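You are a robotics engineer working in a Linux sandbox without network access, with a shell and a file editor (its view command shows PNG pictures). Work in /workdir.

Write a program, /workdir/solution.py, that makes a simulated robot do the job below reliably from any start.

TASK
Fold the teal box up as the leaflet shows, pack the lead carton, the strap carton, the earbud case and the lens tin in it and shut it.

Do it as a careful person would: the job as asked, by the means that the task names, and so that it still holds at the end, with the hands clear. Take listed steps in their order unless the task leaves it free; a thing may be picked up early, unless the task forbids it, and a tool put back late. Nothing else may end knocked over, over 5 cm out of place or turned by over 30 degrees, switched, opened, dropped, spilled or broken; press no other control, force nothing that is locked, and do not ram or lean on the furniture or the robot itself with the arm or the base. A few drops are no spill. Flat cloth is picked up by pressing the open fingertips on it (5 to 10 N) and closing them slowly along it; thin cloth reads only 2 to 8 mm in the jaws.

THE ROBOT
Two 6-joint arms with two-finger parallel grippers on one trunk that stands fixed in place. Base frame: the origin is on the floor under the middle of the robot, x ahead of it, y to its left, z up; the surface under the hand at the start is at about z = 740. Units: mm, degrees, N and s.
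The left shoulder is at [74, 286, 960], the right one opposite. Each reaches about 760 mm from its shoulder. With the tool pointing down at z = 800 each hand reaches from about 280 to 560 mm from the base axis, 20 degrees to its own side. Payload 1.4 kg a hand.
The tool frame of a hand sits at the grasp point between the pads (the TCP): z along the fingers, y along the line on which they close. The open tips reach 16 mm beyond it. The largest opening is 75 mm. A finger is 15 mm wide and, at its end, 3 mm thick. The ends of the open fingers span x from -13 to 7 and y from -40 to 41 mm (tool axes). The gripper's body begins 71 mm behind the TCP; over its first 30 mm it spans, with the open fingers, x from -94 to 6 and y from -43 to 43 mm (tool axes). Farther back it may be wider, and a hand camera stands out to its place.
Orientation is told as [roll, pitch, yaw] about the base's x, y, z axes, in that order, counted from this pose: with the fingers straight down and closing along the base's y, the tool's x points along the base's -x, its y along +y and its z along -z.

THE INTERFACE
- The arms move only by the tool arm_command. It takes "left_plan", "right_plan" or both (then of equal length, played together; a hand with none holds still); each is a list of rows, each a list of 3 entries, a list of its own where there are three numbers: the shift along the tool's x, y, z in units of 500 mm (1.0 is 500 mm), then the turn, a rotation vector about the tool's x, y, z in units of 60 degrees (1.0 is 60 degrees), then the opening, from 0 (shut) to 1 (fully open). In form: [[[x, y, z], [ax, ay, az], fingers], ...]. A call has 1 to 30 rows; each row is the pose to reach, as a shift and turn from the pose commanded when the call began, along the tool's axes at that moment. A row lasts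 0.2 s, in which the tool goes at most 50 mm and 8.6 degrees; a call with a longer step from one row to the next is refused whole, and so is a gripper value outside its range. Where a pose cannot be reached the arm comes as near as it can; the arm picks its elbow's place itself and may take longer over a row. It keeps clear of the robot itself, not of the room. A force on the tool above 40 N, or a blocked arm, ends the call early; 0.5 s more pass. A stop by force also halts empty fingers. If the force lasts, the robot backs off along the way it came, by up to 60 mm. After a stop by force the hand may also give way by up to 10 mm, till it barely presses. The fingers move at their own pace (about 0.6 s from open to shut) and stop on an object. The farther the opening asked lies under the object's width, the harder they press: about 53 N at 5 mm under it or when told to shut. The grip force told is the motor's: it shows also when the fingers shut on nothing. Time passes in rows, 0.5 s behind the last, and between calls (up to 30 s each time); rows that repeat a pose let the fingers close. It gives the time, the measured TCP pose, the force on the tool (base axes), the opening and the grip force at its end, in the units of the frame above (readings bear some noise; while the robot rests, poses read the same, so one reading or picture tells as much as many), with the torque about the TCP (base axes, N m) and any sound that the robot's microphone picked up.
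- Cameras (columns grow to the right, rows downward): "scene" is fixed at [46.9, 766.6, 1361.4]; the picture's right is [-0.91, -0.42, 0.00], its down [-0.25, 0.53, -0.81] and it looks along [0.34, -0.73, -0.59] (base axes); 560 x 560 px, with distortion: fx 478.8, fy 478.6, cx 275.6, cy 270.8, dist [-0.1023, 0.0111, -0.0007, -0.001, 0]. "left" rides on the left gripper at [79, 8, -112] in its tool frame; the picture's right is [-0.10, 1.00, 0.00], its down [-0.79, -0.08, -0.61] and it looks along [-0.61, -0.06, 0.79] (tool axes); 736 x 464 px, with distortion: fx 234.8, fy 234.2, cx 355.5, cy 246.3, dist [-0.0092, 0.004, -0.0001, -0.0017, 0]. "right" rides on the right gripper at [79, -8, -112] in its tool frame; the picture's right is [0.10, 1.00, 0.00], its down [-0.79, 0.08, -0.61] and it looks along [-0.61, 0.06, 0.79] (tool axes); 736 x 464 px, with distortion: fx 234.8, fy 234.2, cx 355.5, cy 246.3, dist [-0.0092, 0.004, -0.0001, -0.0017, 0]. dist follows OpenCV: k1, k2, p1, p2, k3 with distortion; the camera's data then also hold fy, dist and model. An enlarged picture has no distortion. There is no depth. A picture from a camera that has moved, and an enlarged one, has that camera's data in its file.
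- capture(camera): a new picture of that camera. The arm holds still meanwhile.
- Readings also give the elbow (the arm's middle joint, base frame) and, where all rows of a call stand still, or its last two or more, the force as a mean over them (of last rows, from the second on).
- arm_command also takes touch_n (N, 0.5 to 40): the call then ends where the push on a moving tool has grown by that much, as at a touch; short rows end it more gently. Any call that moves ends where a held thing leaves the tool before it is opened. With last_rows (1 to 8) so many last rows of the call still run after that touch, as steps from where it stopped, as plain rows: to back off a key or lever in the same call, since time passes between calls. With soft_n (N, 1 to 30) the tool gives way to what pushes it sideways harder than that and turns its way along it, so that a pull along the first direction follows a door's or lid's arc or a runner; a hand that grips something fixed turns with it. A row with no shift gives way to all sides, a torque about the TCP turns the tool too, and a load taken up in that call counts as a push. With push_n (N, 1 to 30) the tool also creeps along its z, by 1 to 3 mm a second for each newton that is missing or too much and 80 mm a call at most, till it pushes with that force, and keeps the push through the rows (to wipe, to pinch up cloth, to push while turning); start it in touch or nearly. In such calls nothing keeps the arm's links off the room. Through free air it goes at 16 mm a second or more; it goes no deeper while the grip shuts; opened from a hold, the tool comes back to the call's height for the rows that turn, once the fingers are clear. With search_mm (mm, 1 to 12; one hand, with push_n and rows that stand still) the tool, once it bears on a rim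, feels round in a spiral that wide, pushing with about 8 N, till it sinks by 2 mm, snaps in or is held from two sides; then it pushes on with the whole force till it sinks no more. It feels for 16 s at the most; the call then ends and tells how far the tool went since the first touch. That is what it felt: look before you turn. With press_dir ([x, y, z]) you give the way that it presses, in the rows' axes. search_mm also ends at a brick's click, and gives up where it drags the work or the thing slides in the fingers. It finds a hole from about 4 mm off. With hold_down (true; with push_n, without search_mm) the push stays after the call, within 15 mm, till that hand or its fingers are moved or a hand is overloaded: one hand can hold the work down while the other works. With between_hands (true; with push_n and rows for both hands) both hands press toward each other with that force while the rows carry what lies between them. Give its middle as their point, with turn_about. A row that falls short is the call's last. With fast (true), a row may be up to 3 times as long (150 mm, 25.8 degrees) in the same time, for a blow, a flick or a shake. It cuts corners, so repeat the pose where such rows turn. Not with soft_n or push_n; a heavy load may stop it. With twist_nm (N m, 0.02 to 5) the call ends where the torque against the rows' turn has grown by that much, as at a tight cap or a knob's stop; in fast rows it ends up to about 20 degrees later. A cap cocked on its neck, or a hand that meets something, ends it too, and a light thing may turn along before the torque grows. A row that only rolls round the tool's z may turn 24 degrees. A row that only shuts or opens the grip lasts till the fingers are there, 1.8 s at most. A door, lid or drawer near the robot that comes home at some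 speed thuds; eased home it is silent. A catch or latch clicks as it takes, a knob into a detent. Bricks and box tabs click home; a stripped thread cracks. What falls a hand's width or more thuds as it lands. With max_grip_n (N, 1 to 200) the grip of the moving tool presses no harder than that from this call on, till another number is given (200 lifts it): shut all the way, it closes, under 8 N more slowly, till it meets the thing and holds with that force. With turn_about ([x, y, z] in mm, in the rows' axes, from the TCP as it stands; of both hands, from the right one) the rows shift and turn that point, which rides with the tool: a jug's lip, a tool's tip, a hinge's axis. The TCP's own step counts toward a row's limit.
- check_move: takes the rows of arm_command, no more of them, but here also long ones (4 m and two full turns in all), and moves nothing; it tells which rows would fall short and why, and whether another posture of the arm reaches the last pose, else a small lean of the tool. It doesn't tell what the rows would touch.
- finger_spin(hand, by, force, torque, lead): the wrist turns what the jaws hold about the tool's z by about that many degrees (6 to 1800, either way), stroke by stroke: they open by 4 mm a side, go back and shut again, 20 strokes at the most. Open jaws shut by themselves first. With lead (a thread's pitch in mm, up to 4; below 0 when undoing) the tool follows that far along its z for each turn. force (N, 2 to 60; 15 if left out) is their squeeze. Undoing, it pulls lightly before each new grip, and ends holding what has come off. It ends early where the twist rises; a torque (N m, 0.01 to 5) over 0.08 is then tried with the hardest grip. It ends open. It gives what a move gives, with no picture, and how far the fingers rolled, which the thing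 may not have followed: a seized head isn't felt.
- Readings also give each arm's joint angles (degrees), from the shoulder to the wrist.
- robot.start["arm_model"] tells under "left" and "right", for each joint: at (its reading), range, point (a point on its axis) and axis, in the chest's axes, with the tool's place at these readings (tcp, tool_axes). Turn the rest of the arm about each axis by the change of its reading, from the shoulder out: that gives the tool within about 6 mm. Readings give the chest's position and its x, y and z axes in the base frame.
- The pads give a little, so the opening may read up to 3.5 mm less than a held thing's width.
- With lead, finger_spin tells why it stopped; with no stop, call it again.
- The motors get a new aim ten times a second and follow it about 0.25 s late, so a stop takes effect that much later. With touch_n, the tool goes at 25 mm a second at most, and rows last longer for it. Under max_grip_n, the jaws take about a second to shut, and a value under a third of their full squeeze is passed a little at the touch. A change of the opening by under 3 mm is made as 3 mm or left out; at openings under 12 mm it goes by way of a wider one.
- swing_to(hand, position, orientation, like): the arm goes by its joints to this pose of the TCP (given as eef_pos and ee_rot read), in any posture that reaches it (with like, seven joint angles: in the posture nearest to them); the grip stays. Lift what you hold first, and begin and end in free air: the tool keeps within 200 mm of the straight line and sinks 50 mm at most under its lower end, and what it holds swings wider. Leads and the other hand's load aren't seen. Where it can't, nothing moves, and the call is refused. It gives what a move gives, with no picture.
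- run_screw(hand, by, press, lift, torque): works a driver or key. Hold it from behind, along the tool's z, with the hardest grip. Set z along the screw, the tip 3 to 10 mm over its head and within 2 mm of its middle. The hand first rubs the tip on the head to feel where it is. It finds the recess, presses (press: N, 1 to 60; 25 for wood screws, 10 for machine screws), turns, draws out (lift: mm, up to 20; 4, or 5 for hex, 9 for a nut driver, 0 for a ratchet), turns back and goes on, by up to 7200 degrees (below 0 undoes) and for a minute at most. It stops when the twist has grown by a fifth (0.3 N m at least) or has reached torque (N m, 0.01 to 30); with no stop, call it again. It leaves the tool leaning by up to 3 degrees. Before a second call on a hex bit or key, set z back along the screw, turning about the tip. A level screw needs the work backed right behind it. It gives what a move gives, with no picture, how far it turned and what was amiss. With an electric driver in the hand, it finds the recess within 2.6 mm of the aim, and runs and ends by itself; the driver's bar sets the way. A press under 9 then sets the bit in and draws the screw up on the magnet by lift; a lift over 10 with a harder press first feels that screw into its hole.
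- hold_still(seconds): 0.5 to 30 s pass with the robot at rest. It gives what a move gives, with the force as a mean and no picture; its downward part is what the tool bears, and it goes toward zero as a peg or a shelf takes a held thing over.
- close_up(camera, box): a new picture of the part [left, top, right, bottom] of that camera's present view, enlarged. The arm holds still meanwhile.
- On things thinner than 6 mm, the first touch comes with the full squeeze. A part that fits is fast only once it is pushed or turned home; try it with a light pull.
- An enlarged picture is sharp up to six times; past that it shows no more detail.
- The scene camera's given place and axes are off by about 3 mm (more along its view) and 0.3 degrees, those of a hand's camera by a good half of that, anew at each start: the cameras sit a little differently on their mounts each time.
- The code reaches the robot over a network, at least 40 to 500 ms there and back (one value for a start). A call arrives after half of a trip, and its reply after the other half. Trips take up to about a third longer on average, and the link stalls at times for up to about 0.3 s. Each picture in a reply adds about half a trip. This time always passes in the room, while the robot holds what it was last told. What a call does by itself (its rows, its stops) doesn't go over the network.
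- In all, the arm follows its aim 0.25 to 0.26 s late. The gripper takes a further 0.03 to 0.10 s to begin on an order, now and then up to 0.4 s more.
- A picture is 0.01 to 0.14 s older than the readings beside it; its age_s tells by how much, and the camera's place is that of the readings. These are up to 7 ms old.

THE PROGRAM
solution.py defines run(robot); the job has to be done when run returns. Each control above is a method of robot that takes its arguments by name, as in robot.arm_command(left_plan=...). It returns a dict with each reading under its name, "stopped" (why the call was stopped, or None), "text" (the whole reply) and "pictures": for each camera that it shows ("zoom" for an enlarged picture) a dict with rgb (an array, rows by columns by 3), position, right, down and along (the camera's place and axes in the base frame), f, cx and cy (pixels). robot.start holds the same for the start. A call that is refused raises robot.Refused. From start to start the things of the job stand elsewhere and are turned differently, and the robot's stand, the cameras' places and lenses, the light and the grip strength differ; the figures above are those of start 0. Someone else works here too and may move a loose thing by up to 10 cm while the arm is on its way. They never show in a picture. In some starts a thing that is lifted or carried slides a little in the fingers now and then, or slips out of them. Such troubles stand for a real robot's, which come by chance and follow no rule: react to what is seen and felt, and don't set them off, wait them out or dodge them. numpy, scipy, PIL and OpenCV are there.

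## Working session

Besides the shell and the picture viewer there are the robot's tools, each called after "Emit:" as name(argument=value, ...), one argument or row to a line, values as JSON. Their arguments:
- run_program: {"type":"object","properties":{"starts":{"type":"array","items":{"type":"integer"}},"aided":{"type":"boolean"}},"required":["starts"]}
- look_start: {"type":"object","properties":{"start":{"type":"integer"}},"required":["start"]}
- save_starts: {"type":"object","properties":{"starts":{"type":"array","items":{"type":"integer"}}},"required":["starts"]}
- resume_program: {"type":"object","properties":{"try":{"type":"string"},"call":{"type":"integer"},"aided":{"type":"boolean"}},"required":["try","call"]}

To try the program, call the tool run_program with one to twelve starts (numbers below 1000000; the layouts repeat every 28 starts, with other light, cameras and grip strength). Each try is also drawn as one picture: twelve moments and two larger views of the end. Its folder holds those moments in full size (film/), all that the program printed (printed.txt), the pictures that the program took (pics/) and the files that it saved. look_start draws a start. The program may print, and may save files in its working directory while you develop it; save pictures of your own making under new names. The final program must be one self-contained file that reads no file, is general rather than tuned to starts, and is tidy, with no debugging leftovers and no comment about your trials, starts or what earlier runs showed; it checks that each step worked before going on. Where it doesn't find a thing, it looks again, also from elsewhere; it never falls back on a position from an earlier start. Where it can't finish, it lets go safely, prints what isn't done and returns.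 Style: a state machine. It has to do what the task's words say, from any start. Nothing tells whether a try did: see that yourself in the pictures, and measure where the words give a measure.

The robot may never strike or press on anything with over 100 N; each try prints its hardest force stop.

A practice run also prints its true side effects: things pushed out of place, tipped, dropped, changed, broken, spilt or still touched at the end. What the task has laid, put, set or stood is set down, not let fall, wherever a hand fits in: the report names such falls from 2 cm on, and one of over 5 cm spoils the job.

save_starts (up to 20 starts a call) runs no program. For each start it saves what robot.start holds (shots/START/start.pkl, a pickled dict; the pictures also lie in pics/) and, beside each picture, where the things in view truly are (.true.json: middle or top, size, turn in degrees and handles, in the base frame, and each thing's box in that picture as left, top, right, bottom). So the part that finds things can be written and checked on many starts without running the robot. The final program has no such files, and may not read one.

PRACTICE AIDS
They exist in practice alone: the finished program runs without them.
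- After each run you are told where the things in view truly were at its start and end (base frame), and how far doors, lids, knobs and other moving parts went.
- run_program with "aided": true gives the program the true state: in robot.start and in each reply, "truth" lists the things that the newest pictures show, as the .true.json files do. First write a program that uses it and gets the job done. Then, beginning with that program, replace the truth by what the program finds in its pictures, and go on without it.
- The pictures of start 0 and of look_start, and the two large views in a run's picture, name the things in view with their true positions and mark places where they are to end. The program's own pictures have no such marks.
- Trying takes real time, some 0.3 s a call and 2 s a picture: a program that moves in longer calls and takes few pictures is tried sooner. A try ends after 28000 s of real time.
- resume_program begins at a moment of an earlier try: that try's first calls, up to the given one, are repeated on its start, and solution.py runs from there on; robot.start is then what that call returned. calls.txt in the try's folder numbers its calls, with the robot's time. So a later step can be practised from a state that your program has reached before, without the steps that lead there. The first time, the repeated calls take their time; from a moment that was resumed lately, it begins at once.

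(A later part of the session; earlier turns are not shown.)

```bash
cd /workdir; cat src/c_sight.py src/d_bench.py
```

```text
# ----------------------------------------------------------------- pictures

class Picture:
    """A picture with its camera."""

    def __init__(self, data):
        self.rgb = data["rgb"]
        self.height, self.width = self.rgb.shape[:2]
        self.camera = Frame(np.array([data["right"], data["down"], data["along"]]).T, data["position"])
        self.focal = vec(data["f"], data.get("fy", data["f"]))
        self.centre = vec(data["cx"], data["cy"])
        self.dist = np.array(data.get("dist", np.zeros(5)), float)
        smooth = cv2.GaussianBlur(self.rgb.astype(np.float32), (0, 0), 0.6)
        self.teal = (smooth[..., 1:].mean(-1) - smooth[..., 0]) / (smooth.mean(-1) + 12)

    def project(self, points):
        local = (np.asarray(points, float) - self.camera.t) @ self.camera.R
        depth = np.maximum(local[..., 2], 1.0)
        x, y = local[..., 0] / depth, local[..., 1] / depth
        k1, k2, p1, p2, k3 = self.dist
        r2 = x * x + y * y
        k = 1 + k1 * r2 + k2 * r2 ** 2 + k3 * r2 ** 3
        bent = np.stack([x * k + 2 * p1 * x * y + p2 * (r2 + 2 * x * x),
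                         y * k + p1 * (r2 + 2 * y * y) + 2 * p2 * x * y], -1)
        return np.where((r2 < 4)[..., None], bent * self.focal + self.centre, -1e4)

    def rays(self, pixels):
        K = np.array([[self.focal[0], 0, self.centre[0]], [0, self.focal[1], self.centre[1]], [0, 0, 1]])
        flat = cv2.undistortPoints(np.asarray(pixels, float).reshape(-1, 1, 2), K, self.dist)[:, 0]
        return np.c_[flat, np.ones(len(flat))] @ self.camera.R.T

    def holds(self, pixels, border=3):
        x, y = pixels[..., 0], pixels[..., 1]
        return (x > border) & (x < self.width - border) & (y > border) & (y < self.height - border)

    @staticmethod
    def sample(image, pixels):
        return map_coordinates(image, [pixels[..., 1], pixels[..., 0]], order=1, mode="nearest")


# ------------------------------------------------------------------ the box
# Box frame: u across the blank, v towards the lid, w up from the table; origin under the
# middle of the bottom. Panels are given as they lie in the flat blank.

CARD = 2.7


class Panel:
    def __init__(self, parent, hinge, outward, outline, creases, holes=()):
        self.parent, self.outward = parent, outward
        self.hinge = vec(*hinge, CARD / 2)
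        self.axis = np.cross(outward, W)
        self.outline = np.array(outline, float)
        self.length = ((self.outline - hinge) @ outward[:2]).max()
        rim = np.array(self.rim_of(self.outline, creases, 1)
                       + [point for hole in holes for point in self.rim_of(np.array(hole), (), -1)])
        self.rim, self.normals, self.on_crease = rim[:, :3], rim[:, 3:6], rim[:, 6] > 0
        self.corner = self.outline.min(0) - 2
        self.mask = np.zeros(((self.outline.max(0) - self.corner + 2) * 2).astype(int)[::-1], np.uint8)
        cv2.fillPoly(self.mask, [np.round((np.array(line) - self.corner) * 2).astype(np.int32)
                                 for line in (outline, *holes)], 1)

    @staticmethod
    def rim_of(line, creases, side):
        ends = np.roll(line, -1, 0)
        side = side * np.sign((line[:, 0] * ends[:, 1] - line[:, 1] * ends[:, 0]).sum())
        rim = []
        for index, (a, b) in enumerate(zip(line, ends)):
            size = np.linalg.norm(b - a)
            along = (b - a) / size
            rim += [(*(a + along * s), CARD / 2, side * along[1], -side * along[0], 0, index in creases)
                    for s in np.arange(2.5, size - 2.5, 4.0)]
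        return rim

    def covers(self, points):
        cell = np.round((points[..., :2] - self.corner) * 2).astype(int)
        return self.mask[np.clip(cell[..., 1], 0, self.mask.shape[0] - 1),
                         np.clip(cell[..., 0], 0, self.mask.shape[1] - 1)] > 0


def blank_panels():
    def both(half):
        return half + [(-u, v) for u, v in half[::-1]]

    slots = [[(s * 34.7, -73.5), (s * 71.3, -73.5), (s * 71.3, -69), (s * 34.7, -69)] for s in (-1, 1)]
    panels = {
        "bottom": Panel(None, (0, 0), V, both([(96.6, -76.7), (96.6, 76.6)]), (0, 1, 2, 3), slots),
        "front": Panel("bottom", (0, -76.7), -V, both([(97, -76.7), (97, -129.7)]), (1, 3)),
        "top": Panel("front", (0, -129.7), -V, both([(93.2, -129.7), (93.2, -136.3)]), (1, 3)),
        "inner": Panel("top", (0, -136.3), -V, both([(93, -136.3), (90.3, -187.5), (70, -187.5), (68, -190.5),
                                                    (37, -190.5), (35.5, -187.5)]), (11,)),
        "back": Panel("bottom", (0, 76.6), V, both([(96, 76.6), (96, 129.7)]), (1, 3)),
        "lid": Panel("back", (0, 129.7), V, both([(92.3, 129.7), (92.3, 272.6)]), (0, 1, 2, 3)),
        "flap": Panel("lid", (0, 272.6), V, both([(86.5, 272.6), (75, 314.5)]), (3,)),
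    }
    wing = [(92.3, 135), (98, 136.5), (108.5, 141), (118.5, 151), (127.5, 165), (136.3, 183), (136.3, 245.7),
            (92.3, 263)]
    ear = [(98.7, 73.3), (146.7, 73.3), (146.7, 114), (136.8, 132.6), (98.7, 132.6)]
    for s, side in ((-1, "left"), (1, "right")):
        panels[f"{side} side"] = Panel("bottom", (s * 96.6, 0), s * U, [
            (s * 96.6, -73.3), (s * 148.5, -73.3), (s * 148.5, 73.3), (s * 96.6, 73.3)], (0, 2, 3))
        panels[f"{side} wing"] = Panel("lid", (s * 92.3, 210), s * U, [(s * u, v) for u, v in wing], (7,))
        for e, end in ((-1, "front"), (1, "back")):
            panels[f"{side} {end} ear"] = Panel(f"{side} side", (s * 122, e * 73.3), e * V,
                                                [(s * u, e * v) for u, v in ear], (0,))
    return panels


PANELS = blank_panels()
HINGES = [name for name in PANELS if name != "bottom"]
RIM_PANEL = np.concatenate([[k] * len(p.rim) for k, p in enumerate(PANELS.values())])
RIM_CREASE = np.concatenate([p.on_crease for p in PANELS.values()])


def panel_frames(pose, angles):
    """For each panel, where its points in the flat blank have got to."""
    frames = {"bottom": pose}
    for name in HINGES:
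        panel = PANELS[name]
        frames[name] = frames[panel.parent] @ Frame.about(panel.hinge, turn(panel.axis, angles[name]))
    return frames


def card_in_the_way(frames, eye, points):
    """Per panel and point: where the ray from the eye meets the panel, 1 being the point itself."""
    hits = np.full((len(PANELS), len(points)), np.inf)
    for k, (name, panel) in enumerate(PANELS.items()):
        back = frames[name].inverse()
        start = back(eye)
        ray = back(points) - start
        share = (CARD / 2 - start[2]) / np.where(np.abs(ray[:, 2]) < 1e-6, 1e-6, ray[:, 2])
        met = (share > 0) & (share < 50)
        met[met] = panel.covers(start + share[met, None] * ray[met])
        hits[k, met] = share[met]
    return hits


Rim = namedtuple("Rim", "points pixels across panel")


def visible_rim(picture, frames):
    """The points of the card's rim at which the picture should change from teal to something else."""
    eye = picture.camera.t
    points, normals, faces = [], [], []
    for name, panel in PANELS.items():
        frame = frames[name]
        face = frame.R[:, 2] * np.sign((eye - frame(panel.hinge)) @ frame.R[:, 2])
        points.append(frame(panel.rim) + face * CARD / 2)
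        normals.append(panel.normals @ frame.R.T)
        faces.append(np.tile(face, (len(panel.rim), 1)))
    points, normals, faces = map(np.concatenate, (points, normals, faces))
    sight = eye - points
    distance = np.linalg.norm(sight, axis=1)
    sight /= distance[:, None]
    pixels = picture.project(points)
    tangent = picture.project(points + np.cross(faces, normals)) - pixels
    across = tangent[:, ::-1] * (1, -1) / (np.linalg.norm(tangent, axis=1)[:, None] + 1e-9)
    stretch = ((picture.project(points + normals) - pixels) * across).sum(1)
    across *= np.sign(stretch)[:, None]
    scale = picture.focal[0] / distance
    facing, cut = (faces * sight).sum(1), (normals * sight).sum(1)
    beyond = points + normals * np.clip(1.6 / (np.abs(stretch) + 1e-6), 1.2, 12)[:, None] - faces * CARD / 2
    hits = card_in_the_way(frames, eye, np.r_[points - normals - faces * CARD / 2, beyond])
    hits[RIM_PANEL, np.arange(len(points))] = np.inf
    hidden, behind = hits.min(0).reshape(2, -1)
    shows_cut = ~RIM_CREASE & (cut * CARD * scale > 1.2) & (behind > 1.01)
    good = picture.holds(pixels) & (hidden > 0.995) & (facing > 0.12) & (np.isinf(behind) | shows_cut)
    return Rim(points[good], pixels[good], across[good], RIM_PANEL[good])


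def find_edges(picture, rim, reach):
    """For each rim point, the offset in pixels to the nearest change from teal to brown, or nan."""
    offsets = np.arange(-reach - 3, reach + 4.01, 0.5)
    profile = picture.sample(picture.teal, rim.pixels[:, None] + rim.across[:, None] * offsets[:, None])
    drop = profile[:, 4:-8] - profile[:, 8:-4]
    before, at, after = drop[:, :-2], drop[:, 1:-1], drop[:, 2:]
    outside = np.lib.stride_tricks.sliding_window_view(profile[:, 7:-1], 7, axis=1)
    low, last = outside.min(-1), outside[..., -1]
    not_grey = (low < -0.12) | (last > low + 0.12)
    edge = (at >= before) & (at > after) & (at > 0.17) & (profile[:, 3:-11] > 0.3) & not_grey
    places = offsets[7:-7]
    nearest = np.where(edge, np.abs(places), np.inf).argmin(1)
    pick = np.arange(len(nearest)), nearest
    curve = np.minimum(before[pick] - 2 * at[pick] + after[pick], -1e-6)
    return np.where(edge[pick], places[nearest] + 0.25 * (before[pick] - after[pick]) / curve, np.nan)


def unveiled(picture, rim):
    """Which rim points are not behind the grey robot."""
    inside = picture.sample(picture.teal, rim.pixels - 2 * rim.across)
    outside = picture.sample(picture.teal, rim.pixels + 2 * rim.across)
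    return (inside > 0.3) | (inside < -0.15) | (outside < -0.15)


def moved_by(name):
    """Which panels turn with a hinge."""
    def below(panel):
        return panel is not None and (panel == name or below(PANELS[panel].parent))
    return np.array([below(panel) for panel in PANELS])


MOVED_BY = {name: moved_by(name) for name in HINGES}
Fit = namedtuple("Fit", "pose angles matched share")


def fit_box(picture, pose, angles, loose=(), ignore=(), reaches=(24, 16, 10, 6, 4, 3, 2)):
    """Fit the box's pose, and the loose hinges' angles, to the edges in a picture."""
    angles, first, total = dict(angles), dict(angles), np.zeros(6)
    ignored = np.any([MOVED_BY[name] for name in ignore] + [np.zeros(len(PANELS), bool)], 0)
    for reach in reaches:
        for _ in range(2):
            frames = panel_frames(pose, angles)
            rim = visible_rim(picture, frames)
            rim = Rim(*(part[~ignored[rim.panel]] for part in rim))
            offsets = find_edges(picture, rim, reach)
            found = ~np.isnan(offsets)
            if found.sum() < 12:
                return Fit(pose, angles, 0, 0.0)
            points, pixels, across, panel = (part[found] for part in rim)
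            offsets, middle = offsets[found], points.mean(0)
            motions = [np.tile(axis, (len(points), 1)) for axis in np.eye(3)]
            motions += [np.cross(axis, points - middle) * np.radians(1) for axis in np.eye(3)]
            for name in loose:
                frame, own = frames[name], PANELS[name]
                motions.append(np.cross(frame.R @ own.axis, points - frame(own.hinge))
                               * np.radians(1) * MOVED_BY[name][panel, None])
            J = np.array([((picture.project(points + 0.1 * m) - pixels) * across).sum(1) * 10 for m in motions]).T
            doubt = np.r_[25, 25, 6, 2, 2, 8, np.full(len(loose), 10.0)]
            prior = (reach / doubt) ** 2
            gone = np.r_[total, [angles[name] - first[name] for name in loose]]
            step = np.zeros(len(doubt))
            for _ in range(3):
                weight = 1 / (1 + ((offsets - J @ step) / (reach / 4)) ** 2)
                step = np.linalg.solve(J.T @ (J * weight[:, None]) + np.diag(prior),
                                       J.T @ (weight * offsets) - prior * gone)
            total += step[:6]
            pose = Frame(t=step[:3]) @ Frame.about(middle, from_rotvec(step[3:6])) @ pose
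            for name, change in zip(loose, step[6:]):
                angles[name] += change
    matched = int((np.abs(offsets) < 1.2).sum())
    return Fit(pose, angles, matched, matched / max(matched, unveiled(picture, rim).sum(), 1))


def agreement(picture, pose, angles, reach=3):
    """Rim points that the picture confirms, less those that it refutes."""
    rim = visible_rim(picture, panel_frames(pose, angles))
    closeness = np.nan_to_num(1 - (find_edges(picture, rim, reach) / (reach + 1)) ** 2)
    return closeness.sum() - 0.5 * ((closeness == 0) & unveiled(picture, rim)).sum()


def measure_box(picture, pose, angles, ranges):
    """Like fit_box, for hinges of which no more is known than a range of angles."""
    pose, angles = fit_box(picture, pose, angles, ignore=ranges).pose, dict(angles)
    for name, (low, high) in ranges.items():
        expected = angles[name]
        angles[name] = max(np.arange(low, high + 1, 2.0), key=lambda angle: agreement(
            picture, pose, {**angles, name: angle}) - 0.03 * abs(angle - expected))
    return fit_box(picture, pose, angles, list(ranges), reaches=(4, 3, 2))


# ---------------------------------------------------------------- the bench

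SPRING_BACK = 20.0      # degrees that a crease gives back
HOLD = 18.0             # N with which one hand holds the box down
CLEAR = 120.0           # height at which the fingertips pass over the walls
WORLD = Frame()


def leaning(camera_side, lean=0.0):
    """Fingers down, the camera on the given side, and the hand leaning to that side."""
    return tool(heading(camera_side) - 180, -lean)


def finger(tip, R, side, gap, push=ZERO):
    """The way point that puts the fingertip on the given side of the hand at tip."""
    half = R[:, 1] * np.sign(R[:, 1] @ side) * gap / 2
    return At(tip - half, R, gap, push, half)


class Bench:
    """The arms, and what is known of the box."""

    def __init__(self, robot):
        self.arms = Arms(robot)
        self.left, self.right = self.arms.left, self.arms.right
        self.box = None
        self.angles = dict.fromkeys(HINGES, 0.0)
        self.box_touched = False

    @property
    def near(self):
        """The box's side that faces the robot."""
        return -U * np.sign(self.box.R[0, 0])

    def own_side(self, arm):
        return V * np.sign(self.box.R[1, 1]) * (1 if arm is self.left else -1)

    def hands_for(self, end):
        """The arm at that end of the box, and the other one."""
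        return (self.left, self.right) if self.own_side(self.left) @ end > 0 else (self.right, self.left)

    def move(self, arm, *way, **options):
        self.arms.move(self.box, {arm: way}, **options)

    def tip(self, arm):
        return arm.aim_in(self.box).t

    def rise(self, arm, height=CLEAR):
        tip = self.tip(arm)
        self.move(arm, At(push=ZERO), At(tip + W * max(height - tip[2], 0)), speed=25)

    def travel(self, arm, at, height=CLEAR):
        """Up, over and down to a way point."""
        if self.tip(arm)[2] < height - 10:
            self.rise(arm, height)
        above = at.tip + W * max(height - at.tip[2], 0)
        steps = arm.across(self.box, at._replace(tip=above))
        self.arms.play({arm: steps})
        if above[2] > at.tip[2]:
            self.move(arm, at)

    def park(self, arm):
        if self.tip(arm)[2] < CLEAR - 10:
            self.rise(arm)
        self.arms.swing(WORLD, {arm: At(vec(290, 330 if arm is self.left else -330, 960), tool(0), OPEN)})

    def choose(self, arm, plan, options):
        """The first option for which the arm reaches all of the plan's way points."""
        for option in options:
            if arm.reaches(self.box, plan(option)):
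                return option
        raise Trouble(f"the {arm.name} hand cannot reach the box there")

    def look(self, arm, ranges={}):
        """Find the box, and the angles of the hinges given, in a picture of that hand."""
        fit = measure_box(self.arms.picture(arm.name), arm.error @ self.box, self.angles, ranges)
        if fit.matched < 40 or fit.share < 0.45:
            raise Trouble(f"the {arm.name} hand does not see the box as expected")
        if self.box_touched:
            seen = arm.error.inverse() @ fit.pose
            self.box, self.box_touched = Frame.on_table(*seen.t[:2], seen.yaw), False
        arm.error, self.angles = fit.pose @ self.box.inverse(), fit.angles
        return fit

    @staticmethod
    def check_grip(arm):
        if not 1.0 < arm.opening < 6.0:
            raise Trouble(f"the {arm.name} hand has not got the card between its pads")

    def bear_down(self, arm, at, force):
        """Press with that force where the hand stands; the readings correct the first guess."""
        self.move(arm, at._replace(push=-W * force * 0.8), speed=4)
        force = force * 0.8 + np.clip(force - arm.force[2], -8, 8)
        self.move(arm, At(push=-W * force, lever=at.lever))
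        self.box_touched = True
        return force

    def hold(self, arm, spot, force=HOLD):
        """Hold the box down at a spot with both fingertips; returns the force told."""
        def way(lean):
            R = leaning(self.own_side(arm), lean)
            tip = spot + W * (CARD + 6 * sin(lean))
            return [At(tip - R[:, 2] * CLEAR, R, 50.0), At(tip + W * 12, R, 50.0), At(tip, R, 50.0)]

        above, over, down = way(self.choose(arm, way, (22, 27, 32)))
        self.travel(arm, above, 100)
        self.look(arm)
        self.move(arm, over)
        self.move(arm, down, speed=4)
        return self.bear_down(arm, down, force)

    def drag(self, arm, goal):
        """Slide the box over the table with two fingertips on its bottom."""
        force = self.hold(arm, self.own_side(arm) * 30, 16)
        start, aim, felt = self.box, arm.aim_in(self.box), arm.tip_in(self.box)
        shift, swing = apart(start, goal)
        count = int(max(shift / 40, swing / 12)) + 1
        for share in np.arange(1, count + 1) / count:
            self.box = between(start, goal, share)
            pull = self.box.R.T @ (goal.t - start.t) / max(shift, 30) * 4
            self.move(arm, At(aim.t, aim.R, push=pull - W * force), speed=12, spin=3)
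            force += np.clip(16 - arm.force[2], -6, 6) * 0.7
            note("drag", arm.force, force)
        reached = goal @ arm.tip_in(goal) @ felt.inverse()
        self.box = Frame.on_table(*reached.t[:2], reached.yaw)
        self.move(arm, At(aim.t, aim.R, push=ZERO))
        self.rise(arm, 90)
        self.look(arm)

    def against(self, arm, way, holder, force, **options):
        """Lead one hand along the way while the holder takes up its push."""
        counter = [At(push=-W * force - 0.5 * at.push * (1, 1, 0)) for at in way]
        self.arms.move(self.box, {arm: way, holder: counter}, **options)
        self.box_touched = True
```

```bash
cd /workdir; cat src/e_folds.py dev/harness.py dev/e19.py dev/e20.py dev/mk.py
```

```text
# -------------------------------------------------------------------- folds

class Grip:
    """A hold on a panel by its two faces, given as it would be on the flat blank."""

    def __init__(self, bench, name, spot, come_from, camera_side, lean):
        self.bench, self.name = bench, name
        z = -come_from * cos(lean) - camera_side * sin(lean)
        x = camera_side * cos(lean) - come_from * sin(lean)
        self.frame = Frame(np.array([x, np.cross(z, x), z]).T, vec(*spot[:2], CARD / 2))

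    def at(self, angles={}, gap=0.0, push=ZERO, back=0.0):
        """The way point for these angles of the hinges, drawn back along the fingers."""
        frame = panel_frames(WORLD, {**self.bench.angles, **angles})[self.name] @ self.frame
        return At(frame(-W * back), frame.R, gap, push)


class Flap:
    """A panel that lies on the table, with the place on its free edge where a hand takes it."""

    def __init__(self, hinges, edge, camera_side):
        self.hinges, self.name, self.camera_side = hinges, hinges[-1], camera_side
        root = PANELS[hinges[0]]
        self.edge, self.out, self.axis = vec(*edge[:2], 0), root.outward, root.axis
        self.length = (self.edge - root.hinge) @ self.out

    def bent(self, angle):
        return dict.fromkeys(self.hinges, angle / len(self.hinges))

    def angle(self, bench):
        return sum(bench.angles[name] for name in self.hinges)

    def edge_at(self, bench, angle):
        return panel_frames(WORLD, {**bench.angles, **self.bent(angle)})[self.name](self.edge)

    def measure(self, bench, arm, low, high):
        others = self.angle(bench) - bench.angles[self.name]
        bench.look(arm, {self.name: (low - others, high - others)})
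        bench.angles.update(self.bent(self.angle(bench)))
        return self.angle(bench)


def pinch_up(bench, arm, flap):
    """Raise a flap's edge: one fingertip holds the card down, the other takes the edge up."""
    length, out = flap.length, flap.out
    wide = min(OPEN, length + 23)

    def outer(roll, gap, height=0.0, force=0.0, share=1.0):
        at = finger(flap.edge + out * 7 + W * (height + 6 * sin(lean)),
                    turn(flap.axis, roll) @ leaning(flap.camera_side, lean), out, gap, -W * force)
        return at._replace(lever=at.lever * share)

    def inner(roll, force, gap=length - 8, share=1.0):
        tip = flap.edge - out * (span - 7) + W * (CARD + 6 * sin(lean) + 3 * sin(max(roll, 0)))
        at = finger(tip, turn(flap.axis, roll) @ leaning(flap.camera_side, lean), -out, span, -W * force)
        return at._replace(gap=gap, lever=at.lever * share)

    span = length + 16
    for top, lean in product((44, 38, 32, 28, 24, 20), (0, 6, 12, 18, 24)):
        if arm.reaches(bench.box, [outer(-3, wide, 60), outer(-7, wide), inner(top, 0)]):
            break
    bench.travel(arm, outer(-3, wide, 60))
    bench.look(arm)
    bench.move(arm, outer(-3, wide, 9))
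    bench.arms.settle(arm)
    bench.bear_down(arm, outer(-3, wide, share=0), 9)
    bench.move(arm, outer(-3, length + 7, force=9, share=0), outer(-7, length + 7, force=9),
               outer(-7, span, force=9), outer(-2, span, force=9, share=0))
    force = bench.bear_down(arm, inner(-2, 0, span, 0.7), 23)
    bench.move(arm, *[inner(-2, force, share=0.7)] * 4, inner(0, force), inner(5, force), spin=2, max_grip_n=9)
    note("squeeze", top, lean, arm.opening - length, arm.squeeze, arm.force)
    span = arm.opening
    if span > length - 4:
        bench.move(arm, inner(7, force), inner(top, force), spin=2, max_grip_n=15)
        note("rolled", arm.opening - length, arm.squeeze, arm.force)
        bench.move(arm, inner(top - 12, force), spin=4)
    bench.move(arm, At(gap=wide, push=-W * 8), At(push=ZERO), max_grip_n=200)
    bench.move(arm, At(bench.tip(arm) + out * 8 + W * 25), outer(0, wide, 70))
    bench.angles.update(flap.bent(max(top - SPRING_BACK * len(flap.hinges), 8)))
    return flap.measure(bench, arm, 0, 50)


def take(bench, arm, flap, tilt, lean):
    """Close the fingers on a raised flap while rising with it, till it lies between the pads."""
    start = flap.angle(bench) - 1
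    R = turn(flap.axis, -tilt) @ leaning(flap.camera_side, lean)
    down = turn(flap.axis, -tilt) @ -W
    bite = min((flap.edge_at(bench, start)[2] - 6 * sin(lean) * cos(tilt) - 0.5) / cos(tilt), 26)
    wide = min(OPEN, flap.length * cos(start + tilt) + 16)

    def at(angle, gap, force=np.interp(start + tilt, (15, 45), (13, 4)), shift=ZERO):
        tip = flap.edge_at(bench, angle) + down * bite + shift
        return finger(tip, R, flap.out, gap, -W * force)._replace(lever=ZERO)

    bench.travel(arm, at(start, wide, 0, flap.out * 6 + W * 60))
    bench.look(arm)
    bench.move(arm, at(start, wide, 0, flap.out * 6 + W * 12))
    bench.arms.settle(arm)
    way, angle = [at(start, wide, 2, flap.out * 6), at(start, wide - 10)], start
    for gap in np.arange(wide - 14, 12, -3.5):
        way.append(at(angle, gap))
        angle = max(start, np.degrees(np.arctan2(bite, gap) + np.arcsin(CARD / np.hypot(bite, gap))) - tilt)
    way += [at(min(angle + 5, 90 - tilt), 0.0)] * 3 + [at(90 - tilt, 0.0, 4)]
    bench.move(arm, *way, speed=4)
    bench.box_touched = True
    note("taken", bite, arm.opening, arm.squeeze, arm.force)
    bench.check_grip(arm)
    bench.angles.update(flap.bent(90 - tilt))
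    return Grip(bench, flap.name, flap.edge - flap.out * bite, flap.out, flap.camera_side, lean)


def grasp(bench, arm, grip, angles={}, back=55.0, gap=36.0):
    """Come at a standing panel along the fingers, and close them on it."""
    bench.travel(arm, grip.at(angles, gap, back=back))
    bench.look(arm)
    bench.move(arm, grip.at(angles, gap, back=back - 10), grip.at(angles, gap))
    bench.arms.settle(arm)
    bench.move(arm, *[grip.at(angles)] * 3)
    bench.box_touched = True
    bench.check_grip(arm)


def let_go(bench, arm, grip, angles, back=55.0, gap=30.0):
    """Follow the card as it springs back to these angles, open, and draw back."""
    bench.angles.update(angles)
    bench.move(arm, grip.at(), grip.at(gap=gap), grip.at(gap=gap), spin=5, speed=8)
    bench.move(arm, grip.at(gap=gap, back=back))


def side_flap(bench, name):
    panel, side = PANELS[name], bench.own_side(bench.left)
    return Flap((name,), panel.hinge + panel.outward * panel.length + side * 25, side)


def ear_grip(bench, arm, name, angle, goal):
    """A grip on an ear from above, and the angle at which the fingers can close on it."""
    ear, side = PANELS[name], PANELS[PANELS[name].parent]

    def way(option):
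        ahead, camera_side, lean = option
        grip = Grip(bench, name, side.hinge + side.outward * 28 + ear.outward * 108, side.outward, camera_side, lean)
        first = angle + np.clip(goal - angle, -ahead, ahead)
        return grip, first, [grip.at({name: first}, back=55), grip.at({name: first}), grip.at({name: goal})]

    options = [(ahead, camera_side, lean) for ahead in (0, 20, 35) for lean in (0, 12, 24)
               for camera_side in (ear.outward, -ear.outward)]
    return way(bench.choose(arm, lambda option: way(option)[2], options))[:2]
import pickle,io
np.set_printoptions(precision=1,suppress=True,linewidth=160)
TN={'front':'front wall','top':'wall top','inner':'inner wall','back':'back wall','flap':'lid flap','left wing':'left lid wing','right wing':'right lid wing'}
def tname(n): return 'teal box '+TN.get(n,n)
def short(n): return ''.join(w[0] for w in n.split()).upper() if ' ' in n else n
def fmt(a,lim=1.5): return ' '.join(f'{short(k)}={v:.0f}' for k,v in a.items() if abs(v)>lim)
def jerr(h,r):
    try: a=getattr(DEV,h); q=np.array(r[h+'_joint angles'])[JOINTS]; return f'q={q.round().astype(int)} e={q-a.aim}'
    except NameError: return ''
class Spy:
    """counts calls and keeps the truth"""
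    def __init__(s,robot,n=0):
        s.robot=robot; s.start=robot.start; s.Refused=robot.Refused; s.n=n; s.truth={}; s.note(robot.start)
    def note(s,r):
        if r.get('truth'):
            s.fresh={t['name']:t for t in r['truth']}; s.truth.update(s.fresh)
    def __getattr__(s,k):
        def f(**a):
            r=getattr(s.robot,k)(**a); s.n+=1; s.last=r; s.note(r); s.log(k,a,r); return r
        return f
    def log(s,k,a,r):
        if k!='arm_command': return
        with open('log.txt','a') as f:
            for h in HANDS:
                if h+'_plan' in a: f.write(f"{s.n} {h[0]} n={len(a[h+'_plan'])} p={r[h+'_eef_pos']} r={r[h+'_ee_rot']} F={r[h+'_wrist_force']} g={r[h+'_finger_gap']},{r[h+'_finger_force']} {jerr(h,r)} {r['stopped'] or ''} {[l for l in r['text'].splitlines() if 'sound' in l or 'heard' in l] or ''}\n")
    def angles(s): return {n:s.truth.get(tname(n),{}).get('now',0.) for n in HINGES}
    def seen(s): return {n:s.fresh[tname(n)]['now'] for n in HINGES if tname(n) in s.fresh}
    def pose(s):
        b=s.truth['teal box']; return Frame.on_table(*b['centre'][:2],b['yaw'])
def dump(o):
    if isinstance(o,dict): return {k:dump(v) for k,v in o.items()}
    if type(o).__name__ in('Frame','Arm','Chain'): return ('OBJ',type(o).__name__,dump(o.__dict__))
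    return o
def undump(o):
    if isinstance(o,dict): return {k:undump(v) for k,v in o.items()}
    if isinstance(o,tuple) and len(o)==3 and isinstance(o[0],str) and o[0]=='OBJ':
        c=globals()[o[1]]; x=c.__new__(c); x.__dict__.update(undump(o[2])); return x
    return o
def draw(picture,pose,angles,name=None):
    im=cv2.resize(((picture.rgb[...,::-1]/255.)**.8*255).astype(np.uint8),None,fx=2,fy=2,interpolation=cv2.INTER_CUBIC)
    rim=visible_rim(picture,panel_frames(pose,angles)); o=find_edges(picture,rim,2)
    for p,d in zip(rim.pixels,o): cv2.circle(im,tuple(np.round((p*2+.5)*8).astype(int)),12,(0,255,255) if abs(d)<1.2 else (0,0,255),-1,cv2.LINE_AA,3)
    if name: cv2.imwrite(name,im)
    return im
def note(*a): print('    ',*[np.round(x,1) if not isinstance(x,str) else x for x in a])
class Dev(Bench):
    def __init__(s,robot):
        if STATE:
            d=undump(pickle.loads(STATE)); spy=Spy(robot,d.pop('n')); spy.truth={**d.pop('truth'),**spy.truth}
            s.arms=Arms.__new__(Arms); s.arms.robot=spy; s.__dict__.update(d); s.arms.left,s.arms.right=s.left,s.right
        else:
            spy=Spy(robot); Bench.__init__(s,spy); s.box=spy.pose() if spy.truth else None; s.scene={k:v for k,v in robot.start['pictures']['scene'].items() if k!='rgb'}
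        s.spy=spy; global DEV; DEV=s
    def mark(s,name=''):
        d={k:v for k,v in s.__dict__.items() if k not in('spy','arms')}
        pickle.dump(dump(dict(d,n=s.spy.n,truth=s.spy.truth)),open(f'state_{s.spy.n}.pkl','wb')); print('MARK',name,s.spy.n)
    def tell(s):
        b=s.spy.truth.get('teal box')
        return f"{fmt(s.spy.seen())} {np.array(b['centre']).astype(int)} {b['yaw']} {b.get('tilt') or ''}" if b else ''
    def look(s,arm,ranges={},**k):
        global measure_box
        real=measure_box; box={}
        def spy(P,*a):
            f=real(P,*a); box['f']=f; draw(P,f.pose,f.angles,f'fit_{s.spy.n:03d}.jpg')
            pickle.dump(dump(dict(data=P.data,pose=a[0],angles=a[1],ranges=a[2],truth=s.spy.angles())),open(f'look_{s.spy.n:03d}.pkl','wb')); return f
        measure_box=spy
        try: return Bench.look(s,arm,ranges,**k)
        finally:
            measure_box=real; f=box.get('f')
            if f and (ranges or VERBOSE or f.share<.55): print(f'[{s.spy.n}] {arm.name[0]} {f.matched} {f.share:.2f}',fmt({n:f.angles[n] for n in ranges},-1),'| true',s.tell())
    def peek(s,say='',arm=None):
        s.arms.picture((arm or s.left).name); print(f'[{s.spy.n}]',say,s.tell())
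    def zoom(s,say='',p=(0,0,30),size=380):
        P=Picture(dict(s.scene,rgb=np.zeros((560,560,3),np.uint8))); q=s.box(vec(*p)); c=P.project(q[None])[0]
        h=max(47,size/2*P.focal[0]/P.camera.inverse()(q)[2]); c=np.clip(c,h,560-h)
        s.arms.picture('scene',[c[0]-h,c[1]-h,c[0]+h,c[1]+h]); print(f'[{s.spy.n}]',say,s.tell())
    def stepwise(s,on=True):
        real=Bench.move
        def move(arm,*way,**o):
            for at in way: real(s,arm,at,**o); s.show(arm)
        s.move=move if on else real.__get__(s)
    def show(s,arm,say=''):
        a,b=arm.tip_in(s.box),arm.aim_in(s.box)
        print(f'   {say} {arm.name[0]} tip',a.t,'err',a.t-b.t,to_rotvec(a.R@b.R.T),'F',s.box.R.T@arm.force,'gap',arm.opening,arm.squeeze,'q',arm.joints.round().astype(int),arm.joints-arm.aim)
VERBOSE=False
_init=Picture.__init__
def _keep(s,data): _init(s,data); s.data=data
Picture.__init__=_keep
def side(G,name):
    L=G.left; flap=side_flap(G,name)
    for _ in range(3):
        if pinch_up(G,L,flap)>=11: break
    G.mark()
    def way(o):
        tilt,lean=o
        g=Grip(G,name,flap.edge-flap.out*10,flap.out,flap.camera_side,lean)
        return [At(flap.edge-flap.out*25+W*h,turn(flap.axis,-tilt)@leaning(flap.camera_side,lean)) for h in (0,70)]+[g.at({name:110})]
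    o=G.choose(L,way,product((30,15,0),(0,6,12,18,24))); print(o)
    grip=take(G,L,flap,*o)
    G.move(L,*[grip.at({name:a},push=-W*4) for a in (100,110,110)],spin=4); G.peek('twisted'); G.show(L)
    let_go(G,L,grip,{name:90}); flap.measure(G,L,50,110); G.mark()
def ear(G,arm,name):
    for _ in range(3):
        a=G.angles[name]
        if abs(a-88)<3.5: break
        goal=88+np.sign(88-a)*20
        grip,first=ear_grip(G,arm,name,a,goal)
        grasp(G,arm,grip,{name:first})
        G.move(arm,*[grip.at({name:x}) for x in np.linspace(first,goal,6)],grip.at({name:goal})); G.peek(f'twisted {first} {goal}',arm)
        let_go(G,arm,grip,{name:88}); G.look(arm,{name:(40,120)})
def run(robot):
    G=Dev(robot); G.park(G.right)
    G.drag(G.left,Frame.on_table(400,120,0)); G.peek('dragged')
    side(G,'left side'); side(G,'right side')
    G.hold(G.left,V*105); ear(G,G.right,'left front ear'); ear(G,G.right,'right front ear'); G.rise(G.left); G.mark()
    G.hold(G.right,-V*105); ear(G,G.left,'left back ear'); ear(G,G.left,'right back ear'); G.rise(G.right); G.mark(); G.zoom()
def run(robot):
    G=Dev(robot); L=G.left; n='left side'
    flap=side_flap(G,n); grip=Grip(G,n,flap.edge-flap.out*22,flap.out,flap.camera_side,0)
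    def cyc(a0,top,back,wait=()):
        G.move(L,*[grip.at({n:a0})]*3)
        G.move(L,*[grip.at({n:a},push=-W*4) for a in ((a0+top)/2,top,top)],spin=6)
        for t in wait: G.arms.call('hold_still',seconds=t)
        G.peek(f'top {top} {wait} {L.force}')
        G.move(L,*[grip.at({n:a},push=-W*1) for a in ((top+back)/2,back,back)],spin=6)
        G.move(L,*[grip.at({n:back},g) for g in (12,12,20,30,40)]); G.peek(f'open at {back}')
    cyc(65,100,70,[30]*6)
    cyc(70,120,75); cyc(75,120,78,[5]); cyc(78,120,80,[10]); cyc(80,120,82,[30]); cyc(82,120,84,[30]*4)
    for _ in range(2): G.arms.call('hold_still',seconds=30)
    G.peek('free 60 s')
import sys,glob
st=None
if len(sys.argv)>2:
    st=open(glob.glob(f'runs/{int(sys.argv[2]):03d}_*/state_{sys.argv[3]}.pkl')[0],'rb').read()
src=''.join(open(f).read() for f in sorted(glob.glob('src/[a-y]_*.py')))+f'STATE={st!r}\n'+open('dev/harness.py').read()+open(f'dev/{sys.argv[1]}.py').read()
open('solution.py','w').write(src)
```

View /workdir/start0/pics/000_scene.png

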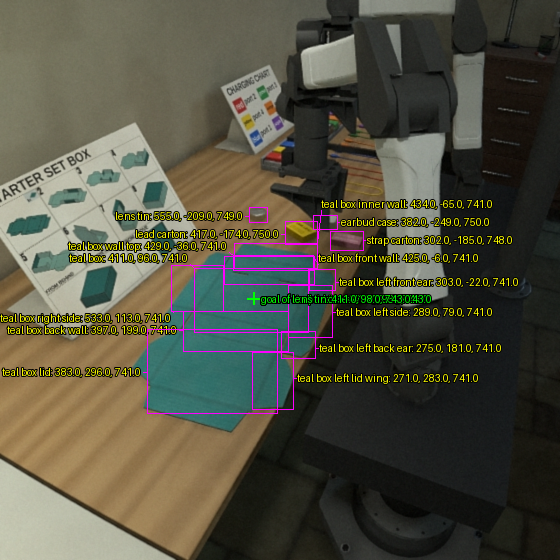

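```bash
cd /workdir; ls runs/049_start26 runs/049_start26/pics | head -40; tail -30 runs/049_start26/printed.txt; ls tmp | head -50; python3 -c "
import json;d=json.load(open('shots/0/pics/000_scene.true.json')) if False else None
"; ls shots/0 shots/0/pics
```

```text
runs/049_start26:
calls.txt
film
film.png
log.txt
pics
printed.txt
solution.py

runs/049_start26/pics:
091_left.json
091_left.png
106_left.json
106_left.png
109_left.json
109_left.png
112_left.json
112_left.png
115_left.json
115_left.png
120_left.json
120_left.png
123_left.json
123_left.png
127_left.json
127_left.png
131_left.json
131_left.png
136_left.json
136_left.png
139_left.json
139_left.png
150_left.json
150_left.png
153_left.json
153_left.png
157_left.json
157_left.png
[79] top 100 [30, 30, 30, 30, 30, 30] [0.5 0.  9.1] LS=98 [420 106 741] 1.0 
[82] open at 70 LS=57 [416 107 742] 1.0 
[85] top 120 () [ 0.3 -1.1 11.1] LS=116 [422 105 742] 1.0 
[88] open at 75 LS=62 [414 110 742] 2.0 
[92] top 120 [5] [ 0.6 -0.3 10.6] LS=116 [419 108 741] 1.0 
[95] open at 78 LS=68 [410 112 742] 1.0 
[99] top 120 [10] [ 1.3 -1.  10. ] LS=116 [421 108 741] 1.0 
[102] open at 80 LS=68 [412 113 742] 1.0 
[106] top 120 [30] [ 1.3 -0.2 10.6] LS=117 [419 113 741] 1.0 
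[109] open at 82 LS=69 [413 115 742] 1.0 
[116] top 120 [30, 30, 30, 30] [ 0.7 -1.9 10.8] LS=118 [417 113 741] 1.0 
[119] open at 84 LS=69 [413 116 741] 2.0 
[122] free 60 s LS=69 [413 116 741] 2.0 
a.png
b.jpg
blank.png
sc0.png
sc12.png
sc24.png
shots/0:
pics
start.pkl

shots/0/pics:
000_left.json
000_left.png
000_left.true.json
000_right.json
000_right.png
000_right.true.json
000_scene.json
000_scene.png
000_scene.true.json
```

```bash
cd /workdir; python3 -c "
import json
d=json.load(open('shots/26/pics/000_scene.true.json'))
for t in (d if isinstance(d,list) else d.get('things',d)): print(t)
" | cut -c1-330; cat dev/sheet.py dev/t8.py dev/load.py
```

```text
{'name': 'teal box', 'centre': [451.0, 101.0, 741.0], 'size': [193.0, 153.0, 3.0], 'yaw': 1.0, 'tilt': 0, 'foot_top_z': [740.0, 743.0], 'box': [200, 280, 295, 335]}
{'name': 'lead carton', 'centre': [348.0, -240.0, 750.0], 'size': [66.0, 46.0, 20.0], 'yaw': 31.0, 'tilt': 0, 'foot_top_z': [740.0, 760.0], 'box': [315, 231, 342, 248]}
{'name': 'teal box inside', 'top': [451.0, 102.0, 743.0], 'size': [166.0, 116.0], 'yaw': 1.0}
{'name': 'strap carton', 'centre': [307.0, -84.0, 748.0], 'size': [70.0, 36.0, 17.0], 'yaw': 18.0, 'tilt': 0, 'foot_top_z': [740.0, 757.0], 'box': [312, 267, 339, 281]}
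{'name': 'earbud case', 'centre': [502.0, -375.0, 750.0], 'size': [58.0, 38.0, 21.0], 'yaw': 60.0, 'tilt': 0, 'foot_top_z': [740.0, 761.0], 'box': [283, 198, 303, 212]}
{'name': 'lens tin', 'centre': [497.0, -198.0, 749.0], 'size': [46.0, 46.0, 18.0], 'yaw': 52.0, 'tilt': 0, 'foot_top_z': [740.0, 758.0], 'box': [265, 229, 282, 244]}
{'name': 'teal box left front ear', 'centre': [331.0, -5.0, 741.0], 'handles': [[342.0, -27.0, 741.0]], 'moves': 'turns', 'axis': [-1.0, -0.02, 0.0], 'pivot': [329.0, 24.0, 741.0], 'now': -0.0, 'shut_open': [90.0, 0.0], 'box': [295, 283, 317, 300]}
{'name': 'teal box left side', 'centre': [328.0, 98.0, 741.0], 'moves': 'turns', 'axis': [-0.02, 1.0, 0.0], 'pivot': [355.0, 98.0, 741.0], 'now': 0.0, 'shut_open': [90.0, 0.0], 'box': [274, 297, 314, 339]}
{'name': 'teal box front wall', 'centre': [454.0, -3.0, 741.0], 'moves': 'turns', 'axis': [-1.0, -0.02, 0.0], 'pivot': [453.0, 24.0, 741.0], 'now': -0.0, 'shut_open': [90.0, 0.0], 'box': [224, 268, 301, 296]}
{'name': 'teal box left back ear', 'centre': [326.0, 200.0, 741.0], 'handles': [[336.0, 223.0, 741.0]], 'moves': 'turns', 'axis': [1.0, 0.02, 0.0], 'pivot': [326.0, 171.0, 741.0], 'now': 0.0, 'shut_open': [90.0, 0.0], 'box': [267, 334, 295, 354]}
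{'name': 'teal box wall top', 'centre': [455.0, -32.0, 741.0], 'moves': 'turns', 'axis': [-1.0, -0.02, 0.0], 'pivot': [454.0, -29.0, 741.0], 'now': -0.0, 'shut_open': [90.0, 0.0], 'box': [232, 267, 300, 283]}
{'name': 'teal box inner wall', 'centre': [455.0, -62.0, 741.0], 'handles': [[456.0, -80.0, 741.0]], 'moves': 'turns', 'axis': [-1.0, -0.02, 0.0], 'pivot': [455.0, -36.0, 741.0], 'now': -0.0, 'shut_open': [90.0, 0.0], 'box': [234, 257, 305, 282]}
{'name': 'teal box back wall', 'centre': [449.0, 204.0, 741.0], 'moves': 'turns', 'axis': [1.0, 0.02, 0.0], 'pivot': [449.0, 177.0, 741.0], 'now': -0.0, 'shut_open': [90.0, 0.0], 'box': [190, 316, 274, 349]}
{'name': 'yellow lead', 'centre': [337.0, -535.0, 742.0], 'corners': [[439.0, -559.0, 744.0], [439.0, -511.0, 744.0], [253.0, -517.0, 742.0], [251.0, -555.0, 742.0]], 'top_z': 744.0}
{'name': 'small yellow plug', 'centre': [457.0, -511.0, 744.0], 'size': [13.0, 8.0, 40.0], 'yaw': -90.0, 'tilt': 90, 'foot_top_z': [740.0, 748.0]}
{'name': 'teal box left lid wing', 'centre': [334.0, 302.0, 741.0], 'handles': [[317.0, 315.0, 741.0]], 'moves': 'turns', 'axis': [-0.02, 1.0, 0.0], 'pivot': [354.0, 300.0, 741.0], 'now': 0.0, 'shut_open': [90.0, 0.0], 'box': [243, 350, 275, 389]}
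import sys,glob,cv2,numpy as np
d=glob.glob(f'runs/{int(sys.argv[1]):03d}_*')[0]
kind=sys.argv[2] if len(sys.argv)>2 else 'zoom'
fs=sorted(f for f in glob.glob(d+'/pics/*.png') if any(k in f.split('/')[-1] for k in kind.split(',')) and not f.split('/')[-1].startswith('000'))
if len(sys.argv)>3: fs=eval('fs['+sys.argv[3]+']') if ':' in sys.argv[3] else [fs[int(i)] for i in sys.argv[3].split(',')]
H=int(sys.argv[4]) if len(sys.argv)>4 else 380
ims=[]
for f in fs:
    im=cv2.imread(f); im=cv2.resize(im,(int(im.shape[1]*H/im.shape[0]),H),interpolation=cv2.INTER_AREA); im=((im/255.)**.8*255).astype(np.uint8)
    cv2.putText(im,f.split('/')[-1][:-4],(4,16),0,.55,(0,255,255),2); ims.append(im)
rows=[[]]
for im in ims:
    if sum(i.shape[1] for i in rows[-1])+im.shape[1]>1560: rows.append([])
    rows[-1].append(im)
rows=[np.hstack(r) for r in rows]; W=max(r.shape[1] for r in rows)
cv2.imwrite('tmp/a.png',np.vstack([np.pad(r,((0,0),(0,W-r.shape[1]),(0,0))) for r in rows]))
exec(open('dev/load.py').read())
st=pickle.load(open('shots/26/start.pkl','rb'))
L,R=Arm('left',st),Arm('right',st)
class B: angles=dict.fromkeys(HINGES,0.)
def rng(arm,name,cx,cy,v,lam,side):
    p=PANELS[name]; g=Grip(B,name,p.hinge+p.outward*27+V*v,p.outward,side,lam); box=Frame.on_table(cx,cy,0)
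    at=g.at({name:90}); q0,m=arm.chain.solve(arm.tcp_for(box,at.tip,at.R),3)
    if m>1: return '   -   '
    out=[]
    for seq in (range(90,25,-5),range(90,171,5)):
        q=q0; last=90
        for a in seq:
            at=g.at({name:a}); q,m=arm.chain.inverse(arm.tcp_for(box,at.tip,at.R),q,3)
            if m>1: break
            last=a
        out.append(last)
    return '%3d-%3d'%tuple(out)
for name in ('left side','right side'):
  for arm,side in((L,V),(R,-V)):
    print(name,arm.name)
    for cx in (370,400,445):
        for y in ((0,70,140) if arm is L else (0,50,100)):
            print(cx,y,*[rng(arm,name,cx,y,0,lam,side) for lam in (0,15,30,40,50)],sep='  ')
import glob,pickle,json,sys
for f in sorted(glob.glob('/workdir/src/[a-y]_*.py')): exec(compile(open(f).read(),f,'exec'))
STATE=None
exec(compile(open('/workdir/dev/harness.py').read(),'harness','exec'))
```

```bash
cd /workdir; python3 -c "
import json,glob
seen={}
for f in sorted(glob.glob('shots/*/pics/*.true.json')):
    d=json.load(open(f))
    for t in (d if isinstance(d,list) else d.get('things',d)):
        if 'teal' in t['name'] and t['name'] not in seen and '/26/' in f or ('teal' in t['name'] and t['name'] not in seen): seen[t['name']]=(f,t)
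for n,(f,t) in seen.items(): print(n,{k:v for k,v in t.items() if k not in('name','box','centre','axis','pivot')})
print(set(k for f,t in seen.values() for k in t))
"; ls tmp pics | head -30
```

```text
teal box {'size': [193.0, 153.0, 3.0], 'yaw': 8.0, 'tilt': 0, 'foot_top_z': [740.0, 743.0]}
teal box inside {'top': [411.0, 98.0, 743.0], 'size': [166.0, 116.0], 'yaw': 8.0}
teal box left side {'moves': 'turns', 'now': 0.0, 'shut_open': [90.0, 0.0]}
teal box left front ear {'handles': [[317.0, -43.0, 741.0]], 'moves': 'turns', 'now': -0.0, 'shut_open': [90.0, 0.0]}
teal box left back ear {'handles': [[282.0, 205.0, 741.0]], 'moves': 'turns', 'now': 0.0, 'shut_open': [90.0, 0.0]}
teal box front wall {'moves': 'turns', 'now': -0.0, 'shut_open': [90.0, 0.0]}
teal box wall top {'moves': 'turns', 'now': -0.0, 'shut_open': [90.0, 0.0]}
teal box back wall {'moves': 'turns', 'now': -0.0, 'shut_open': [90.0, 0.0]}
teal box inner wall {'handles': [[436.0, -83.0, 741.0]], 'moves': 'turns', 'now': -0.0, 'shut_open': [90.0, 0.0]}
teal box left lid wing {'handles': [[253.0, 293.0, 741.0]], 'moves': 'turns', 'now': 0.0, 'shut_open': [90.0, 0.0]}
teal box lid {'moves': 'turns', 'now': 0.0, 'shut_open': [90.0, 0.0]}
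teal box right side {'moves': 'turns', 'now': 0.0, 'shut_open': [90.0, 0.0]}
teal box right front ear {'handles': [[520.0, -1.0, 741.0]], 'moves': 'turns', 'now': -0.0, 'shut_open': [90.0, 0.0]}
teal box lid flap {'handles': [[405.0, 406.0, 741.0]], 'moves': 'turns', 'now': 0.0, 'shut_open': [90.0, 0.0]}
teal box right back ear {'handles': [[503.0, 317.0, 741.0]], 'moves': 'turns', 'now': 0.0, 'shut_open': [90.0, 0.0]}
teal box right lid wing {'handles': [[289.0, -84.0, 741.0]], 'moves': 'turns', 'now': -0.0, 'shut_open': [90.0, 0.0]}
{'name', 'pivot', 'axis', 'centre', 'shut_open', 'yaw', 'tilt', 'top', 'size', 'moves', 'box', 'now', 'foot_top_z', 'handles'}
pics:

tmp:
a.png
b.jpg
blank.png
sc0.png
sc12.png
sc24.png
```

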